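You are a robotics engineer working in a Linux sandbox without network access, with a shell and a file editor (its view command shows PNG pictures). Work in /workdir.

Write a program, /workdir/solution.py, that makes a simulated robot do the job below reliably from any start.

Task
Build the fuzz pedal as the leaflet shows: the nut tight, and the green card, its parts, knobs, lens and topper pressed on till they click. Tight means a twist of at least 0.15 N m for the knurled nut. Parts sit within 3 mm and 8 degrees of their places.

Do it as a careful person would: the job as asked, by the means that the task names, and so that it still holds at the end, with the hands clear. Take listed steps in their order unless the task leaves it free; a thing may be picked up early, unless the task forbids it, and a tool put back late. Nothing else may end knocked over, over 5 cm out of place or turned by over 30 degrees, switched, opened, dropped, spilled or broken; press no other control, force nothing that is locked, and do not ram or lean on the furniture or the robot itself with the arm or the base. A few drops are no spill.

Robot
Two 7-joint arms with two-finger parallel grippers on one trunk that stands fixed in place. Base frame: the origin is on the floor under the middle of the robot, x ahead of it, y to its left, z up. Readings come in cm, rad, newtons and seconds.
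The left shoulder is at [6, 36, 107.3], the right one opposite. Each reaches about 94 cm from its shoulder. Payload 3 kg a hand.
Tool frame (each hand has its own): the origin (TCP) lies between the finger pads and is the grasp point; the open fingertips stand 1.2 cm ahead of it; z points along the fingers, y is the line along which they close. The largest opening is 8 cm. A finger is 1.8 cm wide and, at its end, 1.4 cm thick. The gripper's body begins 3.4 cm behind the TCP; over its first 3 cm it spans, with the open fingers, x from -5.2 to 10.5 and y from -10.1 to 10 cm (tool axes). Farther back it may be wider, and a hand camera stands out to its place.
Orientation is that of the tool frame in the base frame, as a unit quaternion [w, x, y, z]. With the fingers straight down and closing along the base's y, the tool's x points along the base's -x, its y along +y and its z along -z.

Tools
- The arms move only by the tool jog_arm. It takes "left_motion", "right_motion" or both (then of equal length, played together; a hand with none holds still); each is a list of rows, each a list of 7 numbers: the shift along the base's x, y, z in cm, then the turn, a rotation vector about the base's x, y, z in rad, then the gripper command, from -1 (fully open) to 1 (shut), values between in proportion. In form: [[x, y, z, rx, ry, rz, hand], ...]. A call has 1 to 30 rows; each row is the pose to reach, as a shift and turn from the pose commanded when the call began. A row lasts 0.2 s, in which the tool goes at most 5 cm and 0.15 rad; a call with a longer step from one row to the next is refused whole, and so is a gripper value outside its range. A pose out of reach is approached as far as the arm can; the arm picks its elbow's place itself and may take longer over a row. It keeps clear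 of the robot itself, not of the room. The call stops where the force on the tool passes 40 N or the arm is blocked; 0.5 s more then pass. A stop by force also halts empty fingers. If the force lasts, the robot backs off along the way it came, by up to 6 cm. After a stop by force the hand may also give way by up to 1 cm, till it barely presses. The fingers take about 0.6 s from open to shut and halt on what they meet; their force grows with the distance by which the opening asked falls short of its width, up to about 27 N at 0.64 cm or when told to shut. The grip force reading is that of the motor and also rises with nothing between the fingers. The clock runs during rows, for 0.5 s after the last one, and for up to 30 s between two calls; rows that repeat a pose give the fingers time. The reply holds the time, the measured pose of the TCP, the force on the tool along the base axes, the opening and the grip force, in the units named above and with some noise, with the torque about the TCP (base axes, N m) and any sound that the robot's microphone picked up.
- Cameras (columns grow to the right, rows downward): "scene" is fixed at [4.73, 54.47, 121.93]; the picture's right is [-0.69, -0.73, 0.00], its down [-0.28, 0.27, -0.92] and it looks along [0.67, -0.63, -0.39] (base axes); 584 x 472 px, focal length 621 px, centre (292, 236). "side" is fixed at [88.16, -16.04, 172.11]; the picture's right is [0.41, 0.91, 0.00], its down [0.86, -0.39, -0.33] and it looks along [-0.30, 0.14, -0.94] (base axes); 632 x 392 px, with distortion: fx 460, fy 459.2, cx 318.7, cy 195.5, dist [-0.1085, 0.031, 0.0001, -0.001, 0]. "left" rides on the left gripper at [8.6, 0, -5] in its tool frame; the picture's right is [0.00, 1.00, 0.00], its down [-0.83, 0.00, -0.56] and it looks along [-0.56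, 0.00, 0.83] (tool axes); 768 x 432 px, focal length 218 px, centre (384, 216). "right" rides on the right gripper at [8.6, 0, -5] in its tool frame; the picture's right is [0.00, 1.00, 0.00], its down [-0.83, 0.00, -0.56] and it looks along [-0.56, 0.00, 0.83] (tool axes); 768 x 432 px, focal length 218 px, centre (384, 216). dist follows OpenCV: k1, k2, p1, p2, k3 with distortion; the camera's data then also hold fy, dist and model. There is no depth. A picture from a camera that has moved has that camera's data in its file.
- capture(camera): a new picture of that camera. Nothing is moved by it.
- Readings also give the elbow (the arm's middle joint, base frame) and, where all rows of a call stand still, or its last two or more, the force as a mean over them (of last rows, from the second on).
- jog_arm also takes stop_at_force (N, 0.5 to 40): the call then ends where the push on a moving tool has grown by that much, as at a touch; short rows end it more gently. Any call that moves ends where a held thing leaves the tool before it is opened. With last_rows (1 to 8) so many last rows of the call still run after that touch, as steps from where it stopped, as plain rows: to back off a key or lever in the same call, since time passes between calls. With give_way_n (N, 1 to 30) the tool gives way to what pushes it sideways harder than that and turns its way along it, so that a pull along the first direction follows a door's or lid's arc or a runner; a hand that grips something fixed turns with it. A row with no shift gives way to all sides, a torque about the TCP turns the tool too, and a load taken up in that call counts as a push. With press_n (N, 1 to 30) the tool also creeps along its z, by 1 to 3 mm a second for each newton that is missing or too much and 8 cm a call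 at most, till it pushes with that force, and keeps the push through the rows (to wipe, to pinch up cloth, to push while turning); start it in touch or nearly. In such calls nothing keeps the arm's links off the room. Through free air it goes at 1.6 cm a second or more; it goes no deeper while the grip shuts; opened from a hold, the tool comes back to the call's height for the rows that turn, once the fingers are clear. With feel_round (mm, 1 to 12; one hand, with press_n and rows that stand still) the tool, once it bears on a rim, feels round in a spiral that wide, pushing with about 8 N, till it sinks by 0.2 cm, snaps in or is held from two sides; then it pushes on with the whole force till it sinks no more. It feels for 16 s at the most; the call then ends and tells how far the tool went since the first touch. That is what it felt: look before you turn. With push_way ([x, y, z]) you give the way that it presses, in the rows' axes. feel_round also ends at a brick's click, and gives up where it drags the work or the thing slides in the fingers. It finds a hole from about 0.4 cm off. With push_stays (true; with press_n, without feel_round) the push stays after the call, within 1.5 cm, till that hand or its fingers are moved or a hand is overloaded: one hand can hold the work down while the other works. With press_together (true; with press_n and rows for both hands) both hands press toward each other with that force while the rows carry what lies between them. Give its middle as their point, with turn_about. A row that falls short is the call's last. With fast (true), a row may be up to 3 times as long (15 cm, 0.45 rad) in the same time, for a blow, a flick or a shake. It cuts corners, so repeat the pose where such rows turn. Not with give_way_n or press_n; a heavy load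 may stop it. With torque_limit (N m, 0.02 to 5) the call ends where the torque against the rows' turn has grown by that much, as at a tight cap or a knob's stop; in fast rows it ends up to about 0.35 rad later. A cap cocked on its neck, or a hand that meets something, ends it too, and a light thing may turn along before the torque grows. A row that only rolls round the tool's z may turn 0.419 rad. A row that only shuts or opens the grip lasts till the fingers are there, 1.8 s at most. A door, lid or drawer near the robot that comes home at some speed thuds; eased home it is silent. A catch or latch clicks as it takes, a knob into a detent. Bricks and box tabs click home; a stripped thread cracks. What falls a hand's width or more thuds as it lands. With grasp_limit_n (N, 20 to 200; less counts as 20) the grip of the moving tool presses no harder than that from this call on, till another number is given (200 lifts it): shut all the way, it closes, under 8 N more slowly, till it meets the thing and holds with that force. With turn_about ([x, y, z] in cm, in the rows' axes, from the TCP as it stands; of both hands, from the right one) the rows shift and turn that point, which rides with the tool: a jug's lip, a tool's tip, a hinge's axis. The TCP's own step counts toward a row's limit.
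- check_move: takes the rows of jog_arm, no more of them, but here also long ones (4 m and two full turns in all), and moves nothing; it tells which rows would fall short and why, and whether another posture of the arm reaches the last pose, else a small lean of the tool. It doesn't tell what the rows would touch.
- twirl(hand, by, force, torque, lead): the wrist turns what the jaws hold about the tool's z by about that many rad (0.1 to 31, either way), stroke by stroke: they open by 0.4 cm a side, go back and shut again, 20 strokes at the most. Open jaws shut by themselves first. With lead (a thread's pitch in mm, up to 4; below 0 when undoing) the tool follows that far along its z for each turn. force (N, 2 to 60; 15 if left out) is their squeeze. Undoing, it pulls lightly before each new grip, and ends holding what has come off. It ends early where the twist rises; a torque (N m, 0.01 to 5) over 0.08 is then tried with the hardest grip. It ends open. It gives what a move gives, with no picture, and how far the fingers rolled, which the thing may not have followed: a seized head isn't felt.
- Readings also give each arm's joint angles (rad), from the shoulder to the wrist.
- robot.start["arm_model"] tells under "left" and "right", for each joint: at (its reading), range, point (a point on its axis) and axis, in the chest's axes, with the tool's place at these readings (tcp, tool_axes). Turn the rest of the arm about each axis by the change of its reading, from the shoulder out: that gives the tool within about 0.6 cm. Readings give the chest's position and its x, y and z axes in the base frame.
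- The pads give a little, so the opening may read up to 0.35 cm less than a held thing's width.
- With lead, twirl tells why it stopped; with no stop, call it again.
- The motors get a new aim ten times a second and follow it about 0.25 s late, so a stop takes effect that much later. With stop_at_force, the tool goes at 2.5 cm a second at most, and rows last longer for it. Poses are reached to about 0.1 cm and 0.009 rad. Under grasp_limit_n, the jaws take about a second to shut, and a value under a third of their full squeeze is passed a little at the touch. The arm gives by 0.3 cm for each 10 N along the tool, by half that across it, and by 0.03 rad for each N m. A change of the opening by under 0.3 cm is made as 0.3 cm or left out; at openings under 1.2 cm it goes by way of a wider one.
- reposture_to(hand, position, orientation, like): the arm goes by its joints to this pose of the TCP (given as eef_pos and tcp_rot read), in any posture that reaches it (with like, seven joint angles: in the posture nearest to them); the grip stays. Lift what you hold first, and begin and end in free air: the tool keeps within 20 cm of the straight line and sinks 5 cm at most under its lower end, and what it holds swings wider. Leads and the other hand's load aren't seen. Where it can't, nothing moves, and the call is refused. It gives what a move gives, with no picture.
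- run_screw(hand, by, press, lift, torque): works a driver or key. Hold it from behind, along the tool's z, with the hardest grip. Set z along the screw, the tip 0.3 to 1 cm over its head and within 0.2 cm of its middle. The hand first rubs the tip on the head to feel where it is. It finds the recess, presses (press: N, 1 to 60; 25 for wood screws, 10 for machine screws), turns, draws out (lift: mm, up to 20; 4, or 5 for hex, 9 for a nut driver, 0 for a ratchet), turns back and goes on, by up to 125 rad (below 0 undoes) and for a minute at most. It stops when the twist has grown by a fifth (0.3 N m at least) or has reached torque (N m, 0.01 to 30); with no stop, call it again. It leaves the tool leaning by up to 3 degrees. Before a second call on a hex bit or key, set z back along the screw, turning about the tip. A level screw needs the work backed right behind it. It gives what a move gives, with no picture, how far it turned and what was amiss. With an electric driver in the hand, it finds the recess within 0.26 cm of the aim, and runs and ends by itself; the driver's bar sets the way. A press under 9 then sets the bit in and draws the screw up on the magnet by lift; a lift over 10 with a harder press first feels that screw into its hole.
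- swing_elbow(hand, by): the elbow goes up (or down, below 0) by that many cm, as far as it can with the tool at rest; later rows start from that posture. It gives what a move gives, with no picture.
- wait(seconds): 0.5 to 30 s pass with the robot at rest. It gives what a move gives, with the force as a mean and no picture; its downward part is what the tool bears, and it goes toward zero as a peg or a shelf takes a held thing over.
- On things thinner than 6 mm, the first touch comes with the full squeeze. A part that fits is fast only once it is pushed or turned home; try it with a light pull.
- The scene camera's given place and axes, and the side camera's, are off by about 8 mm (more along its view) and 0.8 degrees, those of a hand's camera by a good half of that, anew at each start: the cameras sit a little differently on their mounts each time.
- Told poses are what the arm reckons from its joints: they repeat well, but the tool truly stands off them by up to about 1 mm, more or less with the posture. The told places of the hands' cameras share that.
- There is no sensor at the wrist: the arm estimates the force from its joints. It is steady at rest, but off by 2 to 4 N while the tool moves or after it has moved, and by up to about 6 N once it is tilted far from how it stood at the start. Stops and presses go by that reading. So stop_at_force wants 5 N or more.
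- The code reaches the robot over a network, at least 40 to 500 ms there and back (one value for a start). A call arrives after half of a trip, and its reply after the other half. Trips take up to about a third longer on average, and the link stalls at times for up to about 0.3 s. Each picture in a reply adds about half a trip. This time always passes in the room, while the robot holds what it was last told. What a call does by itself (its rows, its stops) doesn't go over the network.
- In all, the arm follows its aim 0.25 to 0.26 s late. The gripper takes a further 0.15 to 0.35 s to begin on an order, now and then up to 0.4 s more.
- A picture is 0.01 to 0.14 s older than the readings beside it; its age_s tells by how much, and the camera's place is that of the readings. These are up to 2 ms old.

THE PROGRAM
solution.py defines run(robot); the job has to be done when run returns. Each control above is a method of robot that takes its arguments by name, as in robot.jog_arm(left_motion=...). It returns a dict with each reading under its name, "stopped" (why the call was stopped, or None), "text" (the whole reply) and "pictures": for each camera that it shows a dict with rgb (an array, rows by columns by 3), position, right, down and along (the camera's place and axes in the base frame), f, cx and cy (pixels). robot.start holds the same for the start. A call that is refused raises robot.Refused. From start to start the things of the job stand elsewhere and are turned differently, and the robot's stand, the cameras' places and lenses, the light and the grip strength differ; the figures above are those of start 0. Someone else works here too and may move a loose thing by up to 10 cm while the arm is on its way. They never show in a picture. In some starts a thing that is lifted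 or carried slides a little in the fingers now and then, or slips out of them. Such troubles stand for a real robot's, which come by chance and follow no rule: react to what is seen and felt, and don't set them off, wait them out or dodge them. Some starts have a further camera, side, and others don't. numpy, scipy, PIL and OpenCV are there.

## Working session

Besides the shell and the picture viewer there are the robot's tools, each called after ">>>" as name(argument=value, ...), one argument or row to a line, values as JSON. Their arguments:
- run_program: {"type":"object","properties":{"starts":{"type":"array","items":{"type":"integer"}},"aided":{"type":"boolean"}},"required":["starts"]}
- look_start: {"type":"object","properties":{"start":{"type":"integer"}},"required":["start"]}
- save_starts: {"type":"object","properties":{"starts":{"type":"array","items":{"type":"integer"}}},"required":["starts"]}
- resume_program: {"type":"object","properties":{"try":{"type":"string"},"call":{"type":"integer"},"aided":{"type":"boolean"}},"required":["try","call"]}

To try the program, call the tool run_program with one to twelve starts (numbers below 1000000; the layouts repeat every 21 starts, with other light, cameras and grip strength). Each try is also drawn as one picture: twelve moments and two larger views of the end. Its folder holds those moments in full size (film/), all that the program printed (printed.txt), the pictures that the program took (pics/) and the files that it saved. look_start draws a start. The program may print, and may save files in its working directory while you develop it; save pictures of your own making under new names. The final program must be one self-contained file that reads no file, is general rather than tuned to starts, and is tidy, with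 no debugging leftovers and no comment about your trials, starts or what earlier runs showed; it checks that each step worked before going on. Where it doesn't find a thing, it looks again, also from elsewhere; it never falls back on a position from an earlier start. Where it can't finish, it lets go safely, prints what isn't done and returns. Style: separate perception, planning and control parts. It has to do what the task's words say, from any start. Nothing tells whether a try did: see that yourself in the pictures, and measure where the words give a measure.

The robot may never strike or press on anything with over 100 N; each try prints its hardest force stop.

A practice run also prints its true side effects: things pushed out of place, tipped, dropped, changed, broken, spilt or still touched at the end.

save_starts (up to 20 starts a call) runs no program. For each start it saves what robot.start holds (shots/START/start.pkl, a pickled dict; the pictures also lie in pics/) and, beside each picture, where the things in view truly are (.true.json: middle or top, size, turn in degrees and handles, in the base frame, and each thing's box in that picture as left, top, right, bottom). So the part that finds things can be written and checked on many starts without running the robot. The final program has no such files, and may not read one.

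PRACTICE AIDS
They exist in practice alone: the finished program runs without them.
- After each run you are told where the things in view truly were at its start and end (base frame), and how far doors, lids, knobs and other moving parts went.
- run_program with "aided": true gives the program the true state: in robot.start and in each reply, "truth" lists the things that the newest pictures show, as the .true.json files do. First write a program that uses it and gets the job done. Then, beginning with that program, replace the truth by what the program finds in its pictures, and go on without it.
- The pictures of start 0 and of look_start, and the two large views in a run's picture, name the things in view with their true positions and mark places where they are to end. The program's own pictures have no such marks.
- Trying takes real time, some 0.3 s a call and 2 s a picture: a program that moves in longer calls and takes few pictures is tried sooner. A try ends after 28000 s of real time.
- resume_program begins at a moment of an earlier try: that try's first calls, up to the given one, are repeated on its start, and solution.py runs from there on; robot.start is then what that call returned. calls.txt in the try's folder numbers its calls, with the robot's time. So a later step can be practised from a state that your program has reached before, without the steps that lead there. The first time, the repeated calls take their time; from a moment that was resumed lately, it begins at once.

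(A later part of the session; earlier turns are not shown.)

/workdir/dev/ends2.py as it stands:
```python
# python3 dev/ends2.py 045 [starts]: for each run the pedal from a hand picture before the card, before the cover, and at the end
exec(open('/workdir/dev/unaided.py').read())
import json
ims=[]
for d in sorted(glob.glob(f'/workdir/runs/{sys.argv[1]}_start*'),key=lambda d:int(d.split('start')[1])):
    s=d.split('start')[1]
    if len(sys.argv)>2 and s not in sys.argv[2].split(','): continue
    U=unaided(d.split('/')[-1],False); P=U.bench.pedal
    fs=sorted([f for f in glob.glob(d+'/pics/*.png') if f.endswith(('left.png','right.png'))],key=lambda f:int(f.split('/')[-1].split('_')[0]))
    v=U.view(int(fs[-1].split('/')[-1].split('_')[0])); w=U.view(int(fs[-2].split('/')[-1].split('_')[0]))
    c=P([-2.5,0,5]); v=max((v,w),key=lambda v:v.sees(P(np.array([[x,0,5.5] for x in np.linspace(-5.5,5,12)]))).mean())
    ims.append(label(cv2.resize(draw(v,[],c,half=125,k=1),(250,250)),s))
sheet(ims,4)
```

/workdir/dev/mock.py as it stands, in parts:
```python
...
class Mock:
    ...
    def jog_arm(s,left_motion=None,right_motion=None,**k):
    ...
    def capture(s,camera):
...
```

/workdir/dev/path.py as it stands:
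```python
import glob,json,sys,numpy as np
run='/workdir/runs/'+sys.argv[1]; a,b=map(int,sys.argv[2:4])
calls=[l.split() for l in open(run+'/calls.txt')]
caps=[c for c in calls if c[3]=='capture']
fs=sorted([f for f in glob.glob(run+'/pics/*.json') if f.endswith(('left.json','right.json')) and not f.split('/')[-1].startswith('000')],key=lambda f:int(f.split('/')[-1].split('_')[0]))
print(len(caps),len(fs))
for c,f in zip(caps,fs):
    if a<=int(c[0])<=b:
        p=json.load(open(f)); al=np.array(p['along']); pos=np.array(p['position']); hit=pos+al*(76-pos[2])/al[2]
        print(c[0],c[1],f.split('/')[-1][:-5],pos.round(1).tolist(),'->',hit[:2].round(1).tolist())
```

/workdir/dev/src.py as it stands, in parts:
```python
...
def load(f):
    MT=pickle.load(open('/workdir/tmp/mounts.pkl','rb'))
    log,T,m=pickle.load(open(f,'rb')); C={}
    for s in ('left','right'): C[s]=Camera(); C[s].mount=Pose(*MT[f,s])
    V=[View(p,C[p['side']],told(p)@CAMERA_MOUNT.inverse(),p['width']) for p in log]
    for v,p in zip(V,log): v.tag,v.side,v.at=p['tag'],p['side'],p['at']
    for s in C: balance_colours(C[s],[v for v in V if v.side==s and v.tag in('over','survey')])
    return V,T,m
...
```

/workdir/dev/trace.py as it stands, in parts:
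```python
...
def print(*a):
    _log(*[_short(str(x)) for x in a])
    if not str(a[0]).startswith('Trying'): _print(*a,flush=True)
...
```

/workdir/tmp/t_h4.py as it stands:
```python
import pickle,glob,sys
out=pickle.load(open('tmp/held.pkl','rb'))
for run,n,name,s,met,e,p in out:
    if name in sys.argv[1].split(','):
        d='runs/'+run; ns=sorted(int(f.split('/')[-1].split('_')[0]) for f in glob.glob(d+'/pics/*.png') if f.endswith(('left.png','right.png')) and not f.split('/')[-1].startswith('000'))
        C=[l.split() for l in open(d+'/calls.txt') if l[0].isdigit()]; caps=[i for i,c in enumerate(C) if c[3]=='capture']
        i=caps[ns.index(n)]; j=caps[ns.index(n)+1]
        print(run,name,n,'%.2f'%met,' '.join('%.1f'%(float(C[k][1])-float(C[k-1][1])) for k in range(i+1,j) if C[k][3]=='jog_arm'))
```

>>> run_program(
  starts=[172,163,173,174,177,178,179,181],
)

```text
start 172: the program ran to its end; ended at 1605 s after 772 calls; force stops 0; side effects: none; picture: runs/048_start172/film.png
truly, at the start (base frame, cm): pedal battery middle [67.4, 17.2, 75.9], turned -103.0 degrees; board spacer middle [44.1, 13.2, 76.9], turned 135.0 degrees; board spacer middle [45.4, 25.5, 75.9], turned -29.0 degrees; board spacer middle [45.5, 4.1, 76.9], turned 65.0 degrees; board spacer middle [58.4, 11.9, 76.9], turned -145.0 degrees; pedal cover middle [54.2, -1.2, 77.8], turned -90.0 degrees; switch washer middle [60.0, -33.5, 77.0], turned -90.0 degrees; pedal circuit card middle [54.2, 7.2, 78.8], turned -90.0 degrees; chip middle [64.5, -11.9, 76.4], turned 42.0 degrees; film capacitor middle [44.8, -12.0, 76.4], turned 105.0 degrees; film capacitor middle [42.7, -31.5, 75.4], turned 19.0 degrees; knurled nut middle [44.1, -42.8, 76.4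], turned 0.0 degrees; pedal knob middle [60.1, -39.4, 76.7], turned 173.0 degrees; pedal knob middle [41.7, -21.6, 75.9], turned 99.0 degrees; pedal knob middle [53.7, -39.0, 76.7], turned -159.0 degrees; lamp lens middle [50.0, -42.8, 76.5], turned -170.0 degrees
truly, at the end (base frame, cm): pedal battery middle [54.3, -12.1, 77.2], turned -90.0 degrees; board spacer middle [48.7, -14.0, 77.2], turned 133.0 degrees; board spacer middle [48.7, -10.0, 77.2], turned -32.0 degrees; board spacer middle [59.9, -14.0, 77.2], turned 34.0 degrees; board spacer middle [59.9, -10.0, 77.2], turned 127.0 degrees; pedal cover middle [54.2, -12.0, 78.2], turned -90.0 degrees; switch washer middle [50.0, -12.0, 80.1], turned -90.0 degrees; pedal circuit card middle [54.3, -12.0, 80.1], turned -90.0 degrees; chip middle [53.3, -10.5, 78.8], turned -91.0 degrees; film capacitor middle [54.6, -13.7, 79.0], turned 90.0 degrees; film capacitor middle [52.2, -13.7, 79.0], turned 90.0 degrees; knurled nut middle [50.1, -12.0, 80.7], turned -20.0 degrees; pedal knob middle [56.3, -12.0, 80.9], turned -90.0 degrees; pedal knob middle [58.9, -13.4, 80.9], turned -89.0 degrees; pedal knob middle [58.9, -10.6, 80.9], turned -90.0 degrees; lamp lens middle [53.3, -12.0, 80.6], turned -169.0 degrees
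The pedal is built.

start 163: the program ran to its end; ended at 1698 s after 726 calls; force stops 0; side effects: none; picture: runs/048_start163/film.png
truly, at the start (base frame, cm): pedal battery middle [51.3, 44.9, 75.9], turned 172.0 degrees; board spacer middle [59.3, 32.6, 76.9], turned -119.0 degrees; board spacer middle [61.4, 35.2, 75.9], turned 173.0 degrees; board spacer middle [58.7, 28.3, 76.9], turned -68.0 degrees; board spacer middle [62.0, 39.4, 75.5], turned 95.0 degrees; pedal cover middle [43.0, 18.8, 77.8], turned -94.0 degrees; switch washer middle [55.0, -13.5, 77.0], turned -90.0 degrees; pedal circuit card middle [49.2, 27.2, 78.8], turned -90.0 degrees; chip middle [58.8, 8.6, 76.4], turned -107.0 degrees; film capacitor middle [49.4, -0.5, 76.6], turned -90.0 degrees; film capacitor middle [37.8, 6.5, 75.4], turned -176.0 degrees; knurled nut middle [52.6, -18.1, 76.4], turned 71.0 degrees; pedal knob middle [42.7, -21.9, 76.7], turned 15.0 degrees; pedal knob middle [50.1, -24.4, 76.7], turned -100.0 degrees; pedal knob middle [36.5, -10.3, 75.9], turned 92.0 degrees; lamp lens middle [38.0, -16.7, 75.5], turned -94.0 degrees
truly, at the end (base frame, cm): pedal battery middle [49.3, 7.9, 77.2], turned -90.0 degrees; board spacer middle [54.9, 9.9, 77.2], turned -118.0 degrees; board spacer middle [43.6, 6.0, 77.2], turned 172.0 degrees; board spacer middle [54.9, 6.0, 77.2], turned -63.0 degrees; board spacer middle [43.7, 10.0, 77.2], turned 65.0 degrees; pedal cover middle [49.2, 8.0, 78.2], turned -90.0 degrees; switch washer middle [45.1, 8.0, 80.1], turned -82.0 degrees; pedal circuit card middle [49.3, 8.0, 80.1], turned -90.0 degrees; chip middle [48.3, 9.5, 78.8], turned -90.0 degrees; film capacitor middle [49.6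, 6.3, 79.0], turned -90.0 degrees; film capacitor middle [47.2, 6.3, 79.0], turned -90.0 degrees; knurled nut middle [45.1, 8.0, 80.7], turned 60.0 degrees; pedal knob middle [53.9, 9.4, 80.9], turned -92.0 degrees; pedal knob middle [51.3, 8.0, 80.9], turned -93.0 degrees; pedal knob middle [53.9, 6.6, 80.9], turned -90.0 degrees; lamp lens middle [48.3, 8.0, 80.6], turned -94.0 degrees
Trying again: the topper did not sink on to its seat.
The pedal is built.

start 173: the program ran to its end; ended at 1926 s after 851 calls; force stops 0; side effects: none; picture: runs/048_start173/film.png
truly, at the start (base frame, cm): pedal battery middle [59.8, 31.5, 76.9], turned 132.0 degrees; board spacer middle [81.7, 20.4, 75.9], turned 123.0 degrees; board spacer middle [59.2, 38.7, 75.9], turned 8.0 degrees; board spacer middle [78.0, 17.8, 76.9], turned 7.0 degrees; board spacer middle [79.7, 38.9, 75.9], turned 42.0 degrees; pedal cover middle [69.2, 13.8, 77.8], turned -90.0 degrees; switch washer middle [75.0, -18.5, 77.0], turned -90.0 degrees; pedal circuit card middle [69.2, 22.2, 78.8], turned -90.0 degrees; chip middle [75.4, -5.5, 77.0], turned -90.0 degrees; film capacitor middle [71.2, -27.9, 76.4], turned 79.0 degrees; film capacitor middle [56.4, -9.0, 75.4], turned -52.0 degrees; knurled nut middle [57.7, -21.0, 75.9], turned -65.0 degrees; pedal knob middle [75.4, -25.2, 76.7], turned 121.0 degrees; pedal knob middle [67.8, -24.1, 76.7], turned 57.0 degrees; pedal knob middle [76.4, -29.1, 76.7], turned 118.0 degrees; lamp lens middle [60.5, -26.9, 76.5], turned 49.0 degrees
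truly, at the end (base frame, cm): pedal battery middle [69.2, 3.0, 77.2], turned -90.0 degrees; board spacer middle [74.8, 5.0, 77.2], turned 123.0 degrees; board spacer middle [63.6, 1.0, 77.2], turned 8.0 degrees; board spacer middle [63.6, 5.0, 77.2], turned 40.0 degrees; pedal cover middle [69.2, 3.0, 78.1], turned -90.0 degrees; switch washer middle [65.0, 3.0, 80.1], turned -90.0 degrees; pedal circuit card middle [69.3, 3.0, 80.1], turned -90.0 degrees; chip middle [68.3, 4.5, 78.8], turned -90.0 degrees; film capacitor middle [69.6, 1.3, 79.0], turned 90.0 degrees; film capacitor middle [67.2, 1.3, 79.0], turned -90.0 degrees; knurled nut middle [65.1, 3.0, 80.7], turned -79.0 degrees; pedal knob middle [73.9, 4.4, 80.9], turned -90.0 degrees; pedal knob middle [73.9, 1.6, 80.9], turned -93.0 degrees; pedal knob middle [71.3, 3.0, 80.9], turned -89.0 degrees; lamp lens middle [68.3, 3.0, 80.6], turned 49.0 degrees; switch topper middle [65.1, 3.0, 82.1], turned 179.0 degrees
The pedal is built.

start 174: the program ran to its end; ended at 1741 s after 799 calls; force stops 0; side effects: none; picture: runs/048_start174/film.png
truly, at the start (base frame, cm): pedal battery middle [53.0, 34.6, 76.9], turned -85.0 degrees; board spacer middle [65.8, 21.3, 75.9], turned -32.0 degrees; board spacer middle [55.3, 39.4, 75.9], turned 24.0 degrees; board spacer middle [66.0, 28.2, 75.9], turned -68.0 degrees; board spacer middle [63.9, 36.9, 75.9], turned 79.0 degrees; pedal cover middle [50.3, 10.8, 77.8], turned -93.0 degrees; switch washer middle [60.0, -18.5, 77.0], turned -90.0 degrees; pedal circuit card middle [54.2, 22.2, 78.8], turned -90.0 degrees; chip middle [64.2, 3.2, 76.4], turned 58.0 degrees; film capacitor middle [65.8, -17.9, 75.6], turned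 0.0 degrees; film capacitor middle [48.4, -5.5, 76.6], turned -90.0 degrees; knurled nut middle [42.9, -23.7, 76.0], turned -176.0 degrees; pedal knob middle [58.9, -25.6, 76.7], turned -83.0 degrees; pedal knob middle [42.7, -16.8, 75.9], turned -109.0 degrees; pedal knob middle [50.1, -28.3, 76.7], turned -43.0 degrees; lamp lens middle [63.8, -21.8, 76.5], turned 75.0 degrees
truly, at the end (base frame, cm): pedal battery middle [54.2, 3.0, 77.2], turned -90.0 degrees; board spacer middle [59.9, 1.0, 77.2], turned -33.0 degrees; board spacer middle [48.7, 5.0, 77.2], turned 23.0 degrees; board spacer middle [59.9, 5.0, 77.2], turned -82.0 degrees; board spacer middle [48.7, 1.0, 77.2], turned 109.0 degrees; pedal cover middle [54.3, 3.0, 78.2], turned -90.0 degrees; switch washer middle [50.1, 2.9, 80.1], turned -90.0 degrees; pedal circuit card middle [54.3, 3.0, 80.1], turned -90.0 degrees; chip middle [53.3, 4.5, 78.8], turned -90.0 degrees; film capacitor middle [54.6, 1.3, 79.0], turned -90.0 degrees; film capacitor middle [52.2, 1.3, 79.0], turned 90.0 degrees; knurled nut middle [50.1, 3.0, 80.7], turned 111.0 degrees; pedal knob middle [58.9, 4.4, 80.9], turned -90.0 degrees; pedal knob middle [58.9, 1.6, 80.9], turned -90.0 degrees; pedal knob middle [56.3, 3.0, 80.9], turned -90.0 degrees; lamp lens middle [53.3, 3.0, 80.6], turned 73.0 degrees
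The pedal is built.

start 177: the program ran to its end; ended at 1541 s after 723 calls; force stops 0; side effects: none; picture: runs/048_start177/film.png
truly, at the start (base frame, cm): pedal battery middle [75.1, 18.4, 76.8], turned -46.0 degrees; board spacer middle [75.3, 13.4, 75.9], turned -81.0 degrees; board spacer middle [65.9, 27.1, 75.9], turned -120.0 degrees; board spacer middle [65.0, 19.9, 76.9], turned -180.0 degrees; board spacer middle [60.4, 31.3, 75.9], turned -131.0 degrees; pedal cover middle [58.7, 1.4, 77.8], turned 95.0 degrees; switch washer middle [70.0, -28.5, 77.0], turned -90.0 degrees; pedal circuit card middle [64.2, 12.2, 78.8], turned -90.0 degrees; chip middle [53.9, -7.2, 76.4], turned 169.0 degrees; film capacitor middle [76.3, -31.5, 75.6], turned 12.0 degrees; film capacitor middle [58.4, -15.5, 76.6], turned -90.0 degrees; knurled nut middle [66.8, -34.6, 76.4], turned 129.0 degrees; pedal knob middle [54.3, -34.2, 76.7], turned -2.0 degrees; pedal knob middle [64.2, -22.0, 76.7], turned -90.0 degrees; pedal knob middle [53.8, -17.5, 76.7], turned -179.0 degrees; lamp lens middle [72.6, -32.0, 76.5], turned 179.0 degrees
truly, at the end (base frame, cm): pedal battery middle [64.3, -7.0, 77.2], turned -90.0 degrees; board spacer middle [58.6, -5.0, 77.2], turned -80.0 degrees; board spacer middle [69.8, -4.9, 77.2], turned -57.0 degrees; board spacer middle [69.8, -8.9, 77.2], turned -178.0 degrees; board spacer middle [58.6, -9.0, 77.2], turned -131.0 degrees; pedal cover middle [64.2, -7.0, 78.1], turned -90.0 degrees; switch washer middle [60.1, -7.0, 80.1], turned -89.0 degrees; pedal circuit card middle [64.3, -7.0, 80.1], turned -90.0 degrees; chip middle [63.3, -5.5, 78.8], turned -91.0 degrees; film capacitor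 middle [64.6, -8.7, 79.0], turned 90.0 degrees; film capacitor middle [62.2, -8.7, 79.0], turned -90.0 degrees; knurled nut middle [60.1, -7.0, 80.7], turned 112.0 degrees; pedal knob middle [66.3, -7.0, 80.9], turned -94.0 degrees; pedal knob middle [68.9, -5.6, 80.9], turned -89.0 degrees; pedal knob middle [68.9, -8.4, 80.9], turned -90.0 degrees; lamp lens middle [63.3, -7.0, 80.6], turned 180.0 degrees
The pedal is built.

start 178: the program ran to its end; ended at 1507 s after 687 calls; force stops 0; side effects: none; picture: runs/048_start178/film.png
truly, at the start (base frame, cm): pedal battery middle [68.9, 32.8, 75.9], turned 14.0 degrees; board spacer middle [79.0, 29.1, 75.9], turned -77.0 degrees; board spacer middle [64.3, 29.6, 75.9], turned -163.0 degrees; board spacer middle [72.0, 16.9, 76.9], turned 57.0 degrees; board spacer middle [84.6, 17.2, 76.9], turned 83.0 degrees; pedal cover middle [74.2, 3.8, 77.8], turned -90.0 degrees; switch washer middle [80.0, -28.5, 77.0], turned -90.0 degrees; pedal circuit card middle [74.2, 12.2, 78.8], turned -90.0 degrees; chip middle [84.6, -24.0, 76.4], turned -9.0 degrees; film capacitor middle [76.2, -36.4, 76.4], turned 99.0 degrees; film capacitor middle [63.0, -14.9, 75.7], turned 178.0 degrees; knurled nut middle [82.7, -37.7, 76.4], turned -23.0 degrees; pedal knob middle [61.4, -7.7, 75.9], turned -93.0 degrees; pedal knob middle [70.2, -32.0, 76.7], turned 53.0 degrees; pedal knob middle [61.7, -34.3, 75.9], turned -105.0 degrees; lamp lens middle [62.5, -24.7, 75.5], turned 86.0 degrees
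truly, at the end (base frame, cm): pedal battery middle [74.3, -7.0, 77.2], turned -90.0 degrees; board spacer middle [68.7, -9.0, 77.2], turned -77.0 degrees; board spacer middle [68.7, -5.0, 77.2], turned -163.0 degrees; board spacer middle [79.9, -9.0, 77.2], turned 102.0 degrees; board spacer middle [79.9, -5.0, 77.2], turned 84.0 degrees; pedal cover middle [74.3, -7.0, 78.2], turned -90.0 degrees; switch washer middle [70.1, -7.0, 80.1], turned -89.0 degrees; pedal circuit card middle [74.3, -7.0, 80.1], turned -90.0 degrees; chip middle [73.3, -5.5, 78.8], turned -90.0 degrees; film capacitor middle [74.6, -8.7, 79.0], turned 90.0 degrees; film capacitor middle [72.2, -8.7, 79.0], turned 90.0 degrees; knurled nut middle [70.1, -7.0, 80.7], turned -39.0 degrees; pedal knob middle [78.9, -8.4, 80.9], turned -90.0 degrees; pedal knob middle [78.9, -5.6, 80.9], turned -90.0 degrees; pedal knob middle [76.3, -7.0, 80.9], turned -90.0 degrees; lamp lens middle [73.3, -7.0, 80.6], turned 86.0 degrees
The pedal is built.

start 179: the program ran to its end; ended at 1495 s after 666 calls; force stops 0; side effects: none; picture: runs/048_start179/film.png
truly, at the start (base frame, cm): pedal battery middle [56.0, 28.1, 76.9], turned -17.0 degrees; board spacer middle [61.3, 32.4, 75.9], turned 119.0 degrees; board spacer middle [44.2, 19.3, 76.9], turned -149.0 degrees; board spacer middle [61.2, 21.6, 76.9], turned 64.0 degrees; board spacer middle [52.3, 36.1, 75.9], turned 30.0 degrees; pedal cover middle [54.2, 8.8, 77.8], turned -90.0 degrees; switch washer middle [60.0, -23.5, 77.0], turned -90.0 degrees; pedal circuit card middle [54.2, 17.2, 78.8], turned -90.0 degrees; chip middle [55.9, -26.7, 76.4], turned 77.0 degrees; film capacitor middle [42.5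, -24.4, 75.4], turned 46.0 degrees; film capacitor middle [46.8, -32.3, 76.4], turned -96.0 degrees; knurled nut middle [62.3, -33.1, 76.4], turned 1.0 degrees; pedal knob middle [64.3, -26.1, 76.7], turned 104.0 degrees; pedal knob middle [54.2, -17.0, 76.7], turned -90.0 degrees; pedal knob middle [57.7, -33.7, 76.7], turned -62.0 degrees; lamp lens middle [51.3, -30.8, 76.5], turned 12.0 degrees
truly, at the end (base frame, cm): pedal battery middle [54.3, -2.0, 77.2], turned -90.0 degrees; board spacer middle [48.7, -4.0, 77.2], turned 164.0 degrees; board spacer middle [59.9, -4.0, 77.2], turned -148.0 degrees; board spacer middle [59.9, 0.0, 77.2], turned 97.0 degrees; board spacer middle [48.7, 0.0, 77.2], turned 31.0 degrees; pedal cover middle [54.3, -2.0, 78.2], turned -90.0 degrees; switch washer middle [50.1, -2.0, 80.1], turned -91.0 degrees; pedal circuit card middle [54.3, -2.0, 80.1], turned -90.0 degrees; chip middle [53.3, -0.5, 78.8], turned -90.0 degrees; film capacitor middle [54.6, -3.7, 79.0], turned -90.0 degrees; film capacitor middle [52.2, -3.7, 79.0], turned -90.0 degrees; knurled nut middle [50.1, -2.0, 80.7], turned -17.0 degrees; pedal knob middle [58.9, -0.6, 80.9], turned -90.0 degrees; pedal knob middle [58.9, -3.4, 80.9], turned -89.0 degrees; pedal knob middle [56.3, -2.0, 80.9], turned -89.0 degrees; lamp lens middle [53.3, -2.0, 80.6], turned 14.0 degrees
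Trying again: stopped in row 9 (left hand): the held thing left the tool; the commanded pose is now the measured one.
The pedal is built.

start 181: the program ran to its end; ended at 1732 s after 669 calls; force stops 0; side effects: none; picture: runs/048_start181/film.png
truly, at the start (base frame, cm): pedal battery middle [65.6, 27.8, 76.3], turned 76.0 degrees; board spacer middle [70.3, 16.9, 76.9], turned 28.0 degrees; board spacer middle [82.7, 22.9, 75.9], turned 24.0 degrees; board spacer middle [71.0, 26.9, 75.9], turned -111.0 degrees; board spacer middle [76.8, 25.4, 76.9], turned -10.0 degrees; pedal cover middle [69.2, 3.8, 77.8], turned -90.0 degrees; switch washer middle [75.0, -28.5, 77.0], turned -90.0 degrees; pedal circuit card middle [69.2, 12.2, 78.8], turned -90.0 degrees; chip middle [66.4, -32.3, 76.4], turned 46.0 degrees; film capacitor middle [79.0, -34.2, 76.4], turned -78.0 degrees; film capacitor middle [56.6, -9.7, 75.6], turned 128.0 degrees; knurled nut middle [72.8, -39.1, 76.4], turned 176.0 degrees; pedal knob middle [67.6, -37.7, 76.7], turned -98.0 degrees; pedal knob middle [57.9, -31.7, 75.9], turned -92.0 degrees; pedal knob middle [61.1, -37.6, 76.7], turned -45.0 degrees; lamp lens middle [57.8, -27.0, 75.5], turned -5.0 degrees
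truly, at the end (base frame, cm): pedal battery middle [69.3, -6.9, 77.2], turned -90.0 degrees; board spacer middle [74.9, -8.9, 77.2], turned 44.0 degrees; board spacer middle [63.7, -5.0, 77.2], turned 28.0 degrees; board spacer middle [63.7, -8.9, 77.2], turned -111.0 degrees; board spacer middle [74.9, -4.9, 77.2], turned -10.0 degrees; pedal cover middle [69.3, -7.0, 78.2], turned -90.0 degrees; switch washer middle [65.2, -7.0, 80.1], turned -90.0 degrees; pedal circuit card middle [69.3, -6.9, 80.1], turned -90.0 degrees; chip middle [68.3, -5.4, 78.8], turned -91.0 degrees; film capacitor middle [69.6, -8.6, 79.0], turned -90.0 degrees; film capacitor middle [67.2, -8.6, 79.0], turned 90.0 degrees; knurled nut middle [65.1, -6.9, 80.7], turned 160.0 degrees; pedal knob middle [73.9, -5.5, 80.9], turned -90.0 degrees; pedal knob middle [73.9, -8.3, 80.9], turned -90.0 degrees; pedal knob middle [71.3, -6.9, 80.9], turned -90.0 degrees; lamp lens middle [68.3, -6.9, 80.6], turned -4.0 degrees
Trying again: the spacer is no longer there.
The pedal is built.
```

```bash
cd /workdir; python3 dev/t_held.py 048 >/dev/null; python3 tmp/t_h4.py spacer,battery,card,"red capacitor","yellow capacitor",chip,cover,washer,nut,knob,topper,lens | awk '{for(i=5;i<=NF;i++) if ($i>9) {print; break}}'; python3 tmp/t_h4.py topper | grep 163; python3 dev/ends2.py 048
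```

```text
048_start163 nut 478 0.75 1.8 3.6 10.6 1.8 1.6 1.6 2.0
048_start172 yellow capacitor 359 0.58 1.5 2.2 15.4 1.6 1.6 1.2 3.0
048_start173 nut 683 0.80 1.7 3.8 12.7 1.5 1.5 3.3 1.9
048_start173 topper 869 0.70 1.6 2.4 14.9 1.7 1.7 3.3 2.1
048_start163 topper 706 0.31 1.8 2.6 8.4 4.7 3.2 2.2 1.8 1.6 1.4 2.1 5.0
048_start163 topper 734 0.64 1.8 2.7 8.2 1.9 1.7 1.6 2.2
```

View /workdir/tmp/a.png

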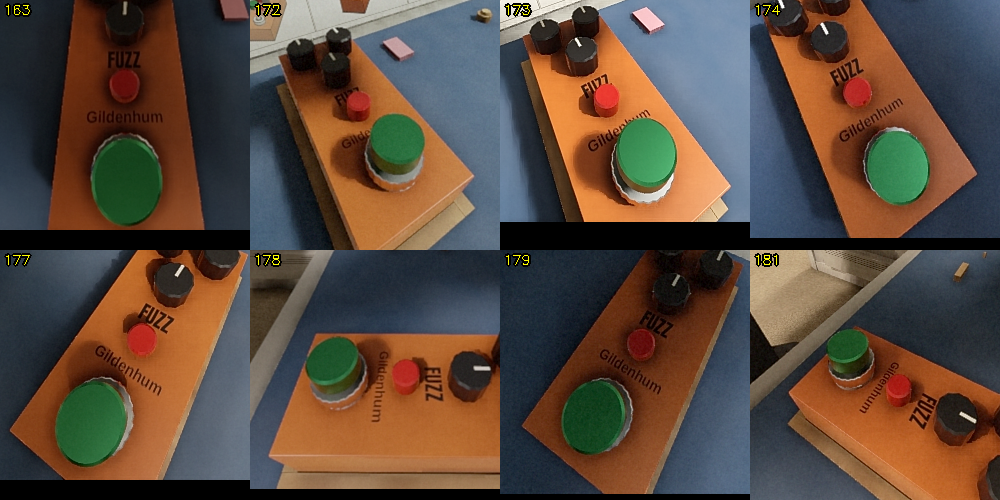

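```bash
cd /workdir && python3 - <<'EOF'
import glob,pickle,collections
C=collections.Counter()
for f in sorted(glob.glob('runs/0[234]*/views.pkl')):
    vs=pickle.load(open(f,'rb'))
    if len(vs[0])<5: continue
    zs=[]
    for v in vs:
        for t in v[4] or []:
            if 'topper' in t['name'] and t['centre'][2]>81.5 and t['centre'][2]<82.6: 
                if not zs or zs[-1]!=t['centre'][2]: zs.append(t['centre'][2])
    C[tuple(zs)]+=1
print(C)
EOF
grep -h -A14 "===== 15 topper" runs/042_start147/trace.txt | cut -c1-170; python3 dev/path.py 048_start173 800 860;  sed -n 812,835p runs/048_start173/calls.txt | tr '\n' ';'
```

```text
Counter({(): 71, (82.1, 82.0): 9})
[1027] ===== 15 topper cpu266 r [0.4, 0.7, 0.0, 1.7, -0.0, 0.7, 1.0]
[1030]  see topper (-6.95,-25.40,0.50) yaw5 t0 s0.78 v1 
[1035]  FIT r c0.2 d0.83 p0.0 w2.22 (-6.96,-25.40,1.32)y32p0 > (-4.20,-0.00,6.83)y30p0 
[1040]   load w2.09 
[1042]     jog 7 (-4.25,0.03,7.29) F [-0.0, -1.0, 1.0] w2.09  touch   
[1043]     jog feel (-4.11,-0.12,6.77) F [-0.0, -0.0, 3.0] w2.07  sank/held [' [0.16, -0.18, -0.51]']  
[1043]   let go (-4.11,-0.12,5.44)
[1051]  see topper (-4.21,-0.02,6.04) yaw7 t1 s0.63 v2 
[1055]   push 20 proud 0.22 snap
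[1055] ===== 16 lens cpu267 r [0.0, 0.6, 0.5, 2.0, -0.4, 0.7, -1.4]
[1058]  see lens (-2.93,-30.06,0.51) yaw7 t0 s0.67 v1  TRUE d[0.0, -0.0, -0.0] y75 t0
[1063]  FIT r c0.2 d0.84 p0.0 w1.30 (-2.93,-30.05,1.32)y30p0 > (-1.00,0.00,5.43)y30p0  TRUE d[0.0, -0.0, -0.0] y75 t0
[1068]   load w1.19  TRUE d[-0.0, -0.1, 0.3] y76 t0
[1070]     jog 7 (-0.94,-0.00,5.26) F [-0.0, 0.0, 2.0] w1.19  touch   
[1070]   let go (-0.94,0.00,3.93)
140 140
804 1816.8 864_right [56.5, -29.6, 86.4] -> [61.5, -24.7]
809 1828.7 869_right [59.0, -3.0, 89.9] -> [65.6, 3.6]
818 1856.9 879_right [66.1, 1.2, 92.3] -> [61.5, 9.2]
822 1864.4 883_right [60.8, 5.5, 92.3] -> [77.0, -3.9]
825 1869.5 886_right [58.8, -26.0, 86.9] -> [64.0, -29.0]
830 1875.9 891_right [53.1, -31.3, 86.4] -> [59.3, -27.7]
835 1888.5 896_right [60.7, -1.3, 88.8] -> [68.3, 3.1]
842 1901.8 903_right [69.3, 1.3, 91.1] -> [65.0, 8.6]
846 1909.2 907_right [63.9, 5.5, 91.1] -> [79.2, -3.3]
812 1847.6 s jog_arm;813 1849.3 s jog_arm;814 1851.0 s jog_arm;815 1851.3 s check_move;816 1854.6 s jog_arm;817 1856.7 s jog_arm;818 1856.9 s capture;819 1857.4 s check_move;820 1862.5 s jog_arm;821 1864.2 s jog_arm;822 1864.4 s capture;823 1865.2 s check_move;824 1869.3 s jog_arm;825 1869.5 s capture;826 1870.4 s check_move;827 1870.7 s check_move;828 1872.0 s jog_arm;829 1875.7 s jog_arm;830 1875.9 s capture;831 1877.4 s jog_arm;832 1882.1 s jog_arm;833 1883.8 s jog_arm;834 1888.3 s jog_arm;835 1888.5 s capture;
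```

```bash
cd /workdir && sed -n 808,814p runs/048_start173/calls.txt; cat > solution.py <<'EOF'
import numpy as np
def show(tag,r):
    T=[(t['name'],t['centre'],t.get('tilt')) for t in r.get('truth') or [] if 'topper' in t['name']]
    print(tag,r['time'],r['right_eef_pos'],'F',r['right_wrist_force'],'w',r['right_width'],'heard',r.get('heard'),str(r.get('stopped'))[:100],T)
def run(robot):
    show('start',robot.start); print([l for l in robot.start['text'].split('\n') if not l.startswith(('left','right','chest'))])
    g=1-2.7/4
    show('open',robot.jog_arm(right_motion=[[0,0,0,0,0,0,g]]*3))
    show('up',robot.jog_arm(right_motion=[[0,0,z,0,0,0,g] for z in (1,2,2.5,2.5)]))
    print([(t['name'],t['centre'],t.get('tilt')) for t in robot.capture(camera='right').get('truth') if 'topper' in t['name']])
    show('shut',robot.jog_arm(right_motion=[[0,0,0,0,0,0,1]]*4))
    for f in (7,20,27):
        show(f'push{f}',robot.jog_arm(right_motion=[[0,0,-0.08*(i+1),0,0,0,1] for i in range(30 if f==7 else 22)],stop_at_force=f))
        show('back',robot.jog_arm(right_motion=[[0,0,0.6,0,0,0,1]]*3))
    show('open',robot.jog_arm(right_motion=[[0,0,z,0,0,0,-1] for z in (1,2,2,2)]))
    print([(t['name'],t['centre'],t.get('tilt')) for t in robot.capture(camera='right').get('truth') if 'topper' in t['name']])
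EOF
```

```text
808 1828.5 s jog_arm
809 1828.7 s capture
810 1830.3 s jog_arm
811 1832.7 s jog_arm
812 1847.6 s jog_arm
813 1849.3 s jog_arm
814 1851.0 s jog_arm
```

>>> resume_program(
  try="048_start173",
  call=812,
  aided=true,
)

```text
start 173: the program ran to its end; ended at 1874 s after 12 calls; force stops 0; side effects: none; picture: runs/049_start173/film.png
truly, at the start (base frame, cm): pedal battery middle [59.8, 31.5, 76.9], turned 132.0 degrees; board spacer middle [81.7, 20.4, 75.9], turned 123.0 degrees; board spacer middle [59.2, 38.7, 75.9], turned 8.0 degrees; board spacer middle [78.0, 17.8, 76.9], turned 7.0 degrees; board spacer middle [79.7, 38.9, 75.9], turned 42.0 degrees; pedal cover middle [69.2, 13.8, 77.8], turned -90.0 degrees; switch washer middle [75.0, -18.5, 77.0], turned -90.0 degrees; pedal circuit card middle [69.2, 22.2, 78.8], turned -90.0 degrees; chip middle [75.4, -5.5, 77.0], turned -90.0 degrees; film capacitor middle [71.2, -27.9, 76.4], turned 79.0 degrees; film capacitor middle [56.4, -9.0, 75.4], turned -52.0 degrees; knurled nut middle [57.7, -21.0, 75.9], turned -65.0 degrees; pedal knob middle [75.4, -25.2, 76.7], turned 121.0 degrees; pedal knob middle [67.8, -24.1, 76.7], turned 57.0 degrees; pedal knob middle [76.4, -29.1, 76.7], turned 118.0 degrees; lamp lens middle [60.5, -26.9, 76.5], turned 49.0 degrees
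truly, at the end (base frame, cm): pedal battery middle [69.2, 3.0, 77.2], turned -90.0 degrees; board spacer middle [74.9, 5.0, 77.2], turned 123.0 degrees; board spacer middle [63.7, 1.0, 77.2], turned 8.0 degrees; board spacer middle [74.8, 1.0, 77.2], turned 7.0 degrees; board spacer middle [63.7, 5.1, 77.2], turned 40.0 degrees; pedal cover middle [69.2, 3.0, 78.1], turned -90.0 degrees; switch washer middle [65.1, 3.0, 80.1], turned -90.0 degrees; pedal circuit card middle [69.3, 3.1, 80.1], turned -90.0 degrees; chip middle [68.3, 4.6, 78.8], turned -90.0 degrees; film capacitor middle [69.6, 1.4, 79.0], turned 90.0 degrees; film capacitor middle [67.2, 1.4, 79.0], turned -90.0 degrees; knurled nut middle [65.1, 3.1, 80.7], turned -79.0 degrees; pedal knob middle [73.9, 4.5, 80.9], turned -90.0 degrees; pedal knob middle [73.9, 1.7, 80.9], turned -94.0 degrees; pedal knob middle [71.3, 3.1, 80.9], turned -89.0 degrees; lamp lens middle [60.5, -26.9, 76.5], turned 48.0 degrees
start 1847.6 [65.06, 3.03, 82.77] F [1.7, -0.8, 1.9] w 2.09 heard pop stopped in row 6 (right hand): it sank and bears again, or is held from two sides; the commanded pos []
['time: 1847.6', 'the right tool went since the first touch: [0.03, -0.07, -0.58]', 'heard: pop', 'stopped in row 6 (right hand): it sank and bears again, or is held from two sides; the commanded pose is now the measured one']
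open 1849.3 [65.04, 3.02, 82.75] F [1.3, -1.0, 0.0] w 2.69 heard snap None []
up 1850.8 [65.07, 3.05, 85.27] F [2.2, -0.4, -0.9] w 2.69 heard None None []
[]
shut 1853.0 [65.06, 3.05, 85.26] F [2.2, -0.4, -0.9] w 0.0 heard None None []
push7 1857.9 [65.09, 3.0, 83.89] F [1.7, -0.9, 2.2] w 0.0 heard None stopped in row 21 (right hand): the force on the tool changed by as much as was asked; the commanded []
back 1859.2 [65.09, 2.99, 84.45] F [1.6, -1.5, -0.3] w 0.0 heard None None []
push20 1864.2 [65.12, 3.03, 83.88] F [1.4, -1.7, 2.1] w 0.0 heard None stopped in row 21 (right hand): the force on the tool changed by as much as was asked; the commanded []
back 1865.5 [65.04, 3.02, 84.42] F [1.4, -0.8, 0.2] w 0.0 heard None None []
push27 1870.6 [65.1, 3.04, 83.74] F [-4.4, -4.7, 20.8] w 0.0 heard snap None []
back 1871.9 [65.11, 3.05, 83.75] F [0.5, -1.4, 9.9] w 0.0 heard None None []
open 1873.4 [65.05, 3.0, 85.23] F [2.0, -0.1, -1.6] w 7.99 heard None None []
[]
```

```bash
cd /workdir && cp keep/solution_048.py solution.py; grep -l " pop" runs/*/trace.txt | while read f; do echo "## $f"; grep -B2 -A7 " pop" $f | cut -c1-150 | head -24; done | head -150; grep -l pop runs/*/printed.txt
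```

```text
## runs/036_start111/trace.txt
[425]   load w2.5  TRUE d[0.1, 0.0, 0.0] y-91 t0
[427]     jog 7 (-4.16,0.01,6.38) F [-2.0, 1.0, -0.0] w2.5  touch   
[428]     jog feel (-4.42,0.06,6.19) F [0.0, 0.0, -0.0] w2.5 pop sank/held [' [-0.18, 0.06, 0.06]']  
[428]   let go (-4.41,0.05,4.87)
[437]  see nut (-4.24,0.03,5.35) yaw1 t2 s0.98 v2  TRUE d[-0.0, 0.0, 0.1] y-89 t0
[479]     twi  (-4.12,-0.00,5.64) F [-2.0, 1.0, -2.0] w3.87  the twist at the wrist rose to the torque asked for [' 1.117'] stroke 20 
[481]     twi  (-4.24,0.03,5.68) F [-1.0, 1.0, -0.0] w3.87  the twist at the wrist rose to the torque asked for [' 0.384'] stroke 21 
[486]     jog 7 (-4.17,-0.05,6.39) F [-0.0, 1.0, 1.0] w1.66  touch   
[487]   push 7 proud 0.09 pop
[487] ===== 12 knob cpu93 l [0.6, 0.4, 0.1, 2.2, -0.1, 0.5, 0.7]
[497]  see knob (-11.46,-19.85,-0.09) yaw-9 t90 s0.42 v3  TRUE d[0.0, 0.1, -0.0] y-19 t86
[503]  MAT l c1.2 d0.63 p0.0 w1.86 (-12.20,-19.75,0.55)y-184p51 > (-5.51,-13.21,1.68)y-146p-32  TRUE d[0.0, 0.0, -0.0] y-19 t86
[509]   let go (-5.95,-13.46,0.15)
[511]   straighten left [-0.0, 1.0, 0.8, 1.8, -0.2, 0.8, -1.8]
[514]   -> [0.3, -0.2, 0.1, 2.4, 0.0, 1.0, 0.4]
[521]  see knob (-5.91,-13.48,0.71) yaw-32 t0 s0.80 v2  TRUE d[0.1, 0.0, -0.0] y-32 t0
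## runs/042_start145/trace.txt
[613]   load w1.78  TRUE d[-0.1, 0.0, 0.1] y0 t0
[615]     jog 7 (4.57,-1.36,6.21) F [1.0, -0.0, -0.0] w1.78  touch   
[616]     jog feel (4.52,-1.73,5.68) F [-1.0, 2.0, 0.0] w1.78 pop sank/held [' [-0.08, -0.39, 0.19]']  
[616]   let go (4.53,-1.72,4.36)
[617]     jog  (4.54,-1.85,5.68) F [1.0, 0.0, -1.0] w2.27 snap None   
[631]  see knob (4.59,-1.40,4.94) yaw0 t2 s0.57 v3  TRUE d[-0.1, -0.0, 0.1] y0 t0
[631] ===== 13 knob cpu94 l [0.7, 0.8, -0.1, 1.3, 0.3, 1.2, -2.1]
[636]  see knob (5.79,-14.99,0.73) yaw0 t0 s0.90 v1  TRUE d[-0.1, 0.1, -0.0] y0 t0
[641]  FIT r c0.2 d0.75 p0.0 w1.86 (6.01,-14.78,1.32)y45p0 > (4.81,1.61,5.63)y45p0  TRUE d[-0.1, 0.1, -0.0] y0 t0
[646]   load w1.81  TRUE d[-0.1, -0.0, 0.1] y0 t0
## runs/042_start146/trace.txt
[496]   load w2.45  TRUE d[-0.0, -0.1, -0.0] y-166 t0
[498]     jog 7 (-4.17,-0.08,6.56) F [1.0, -0.0, 0.0] w2.45  touch   
[499]     jog feel (-4.04,-0.00,6.16) F [-2.0, -0.0, 0.0] w2.45 pop sank/held [' [0.15, 0.08, -0.39]']  
[499]   let go (-4.05,-0.00,4.84)
[500]     jog  (-4.04,-0.00,6.16) F [-1.0, -0.0, -0.0] w3.03 snap None   
[508]  see nut (-4.11,-0.03,5.28) yaw-5 t1 s0.98 v2  TRUE d[-0.0, -0.0, 0.0] y-166 t0
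[552]     twi  (-4.29,-0.09,5.60) F [0.0, -1.0, -0.0] w3.98  the twist at the wrist rose to the torque asked for [' 0.209'] stroke 21 
[554]     twi  (-4.17,0.02,5.74) F [-0.0, -0.0, -1.0] w3.94  the twist at the wrist rose to the torque asked for [' 0.785'] stroke 22 
[559]     jog 7 (-4.21,0.02,6.34) F [-1.0, -0.0, 0.0] w1.73  touch   
[560]   push 7 proud 0.04 popsnap
[560] ===== 12 knob cpu118 r [0.4, 0.7, 0.1, 1.8, -0.1, 0.7, 0.5]
[564]  see knob (5.99,-26.84,0.77) yaw-87 t0 s0.97 v1  TRUE d[-0.1, -0.0, -0.1] y-87 t0
[569]  FIT r c0.6 d0.84 p0.0 w1.86 (5.99,-26.84,1.61)y48p0 > (4.60,-1.40,5.87)y135p0  TRUE d[-0.1, -0.0, -0.1] y-87 t0
[574]   load w1.8  TRUE d[0.0, -0.0, 0.0] y0 t0
[576]     jog 7 (4.65,-1.43,5.84) F [0.0, 0.0, 1.0] w1.8  touch   
[576]   let go (4.65,-1.42,4.27)
[586]  see knob (4.59,-1.43,4.97) yaw-1 t1 s1.00 v2  TRUE d[-0.0, -0.0, 0.0] y-1 t0
runs/011_start3/printed.txt
runs/021_start3/printed.txt
runs/026_start11/printed.txt
runs/049_start173/printed.txt
```

```bash
cd /workdir && for r in 011_start3 021_start3 026_start11; do echo "## $r"; grep -B2 -A4 pop runs/$r/printed.txt | cut -c1-230 | head -24; done; sed -n '/===== 12 knob/,$p' runs/036_start111/trace.txt | grep "push\|=====\|snap" | cut -c1-110; python3 - <<'EOF'
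import glob,pickle,collections,re
C=collections.Counter(); P=collections.defaultdict(collections.Counter)
for f in sorted(glob.glob('runs/0[34]*/trace.txt')):
    kind=None; seq=[]
    for l in list(open(f))+['===== 0 end']:
        if '=====' in l:
            if kind: P[kind][' '.join(seq)]+=1
            kind=l.split('=====')[1].split()[1]; seq=[]
        elif ' push ' in l: m=l.split(); seq.append(m[2]+('S' if 'snap' in l else ''))
        elif 'snap' in l: seq.append('s')
for k,v in P.items(): print(k,dict(v))
EOF
```

```text
## 011_start3
down t 439.5 p [55.1  -6.97 82.19] F [-0.1  0.6 -0.5] w 2.52 g 22.7 | ["stopped in row 11 (right hand): the force on the tool changed by as much as was asked; the commanded pose now lies on the row's line, as far along as the tool
   truth [([55.1, -7.0, 81.3], -90.0, 0, [80.9, 81.7])]
feel t 449.4 p [55.12 -6.87 82.12] F [-1.   0.7  0.3] w 2.52 g 21.6 | ['the right tool went since the first touch: [0.03, 0.09, -0.08]', 'heard: pop', 'stopped in row 6 (right hand): it sank and bears again, or is held from two si
   truth [([55.1, -6.9, 81.3], -91.0, 1, [80.9, 81.7])]
## 021_start3
[682 1235s]  NOT chip (0.62,-8.50,0.41) yaw-72 t0 s-0.18 v2  TRUE d[-2.4, -7.3, -0.0] y72 t0
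[682 1235s]  sweep right 50 15 13
[683 1241s]     jog  (-15.92,56.76,23.95) F [-1.0, 1.0, -1.0] w8.0 pop None  
[704 1262s]  sweep left 50 15 13
[730 1299s]  NOT chip (-5.34,14.18,0.39) yaw-179 t180 s-0.07 v2  TRUE d[3.6, -30.0, 0.0] y72 t0
[730 1299s]  sweep right -50 15 13
[749 1323s]  sweep left -50 15 13
## 026_start11
0.45 [49.96, -2.05, 81.63] y-55 Tz 0.1 None  1.92 2 [('cover', [54.3, -2.2, 78.2], -90.0), ('d nut', [50.0, -2.1, 80.7], -21.0)]
0.6 [49.96, -2.05, 81.71] y-55 Tz -0.01 None  1.92 2 [('cover', [54.3, -2.2, 78.2], -90.0), ('d nut', [50.0, -2.1, 80.7], -21.0)]
0.8 [49.96, -1.99, 81.6] y-55 Tz 0.13 it has come off its thread and is still held pop 1.92 2 [('cover', [54.3, -2.1, 78.1], -91.0), ('d nut', [50.0, -2.0, 80.7], -22.0)]
[487] ===== 12 knob cpu93 l [0.6, 0.4, 0.1, 2.2, -0.1, 0.5, 0.7]
[544]   push 20 proud 0.16 snap
[544] ===== 13 knob cpu105 l [0.2, 0.6, 0.4, 1.9, -0.3, 0.7, -1.3]
[578]   push 20 proud 0.17 snap
[578] ===== 14 knob cpu108 r [0.4, 0.7, 0.3, 1.7, -0.3, 0.8, -1.3]
[606]   push 20 proud 0.10 snap, snap
[606] ===== 15 topper cpu111 r [0.3, 0.6, 0.4, 1.9, -0.4, 0.7, -1.2]
[637]   push 20 proud 0.33 
[639]   push 27 proud 0.22 snap
[639] ===== 16 lens cpu113 r [0.4, 0.5, 0.3, 2.1, -0.3, 0.6, -1.2]
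[668]   push 20 proud 0.11 snap
spacer {'': 254}
battery {'': 47}
card {'20S': 51, 's 20S': 11, '': 8}
red {'20 27 20S': 13, '20S': 27, 's 20S': 2, '20 27S': 3, '20 s 27S': 1}
yellow {'20S': 30, '20 27 20 27S': 1, '20 27 20S': 14, '20 27 s 20S': 1}
chip {'20S': 36, '20 27S': 8, '': 1, '20 s 27S': 1}
cover {'': 57}
washer {'': 45}
nut {'7': 42, '7S': 2, 's 7S': 1}
knob {'20S': 97, '20 27S': 23, '20 s 27S': 9, 's 20S': 5, 's': 1}
topper {'20S': 34, '20 27S': 11}
lens {'20S': 42, '20 s 27S': 1, 's 20S': 2}
```

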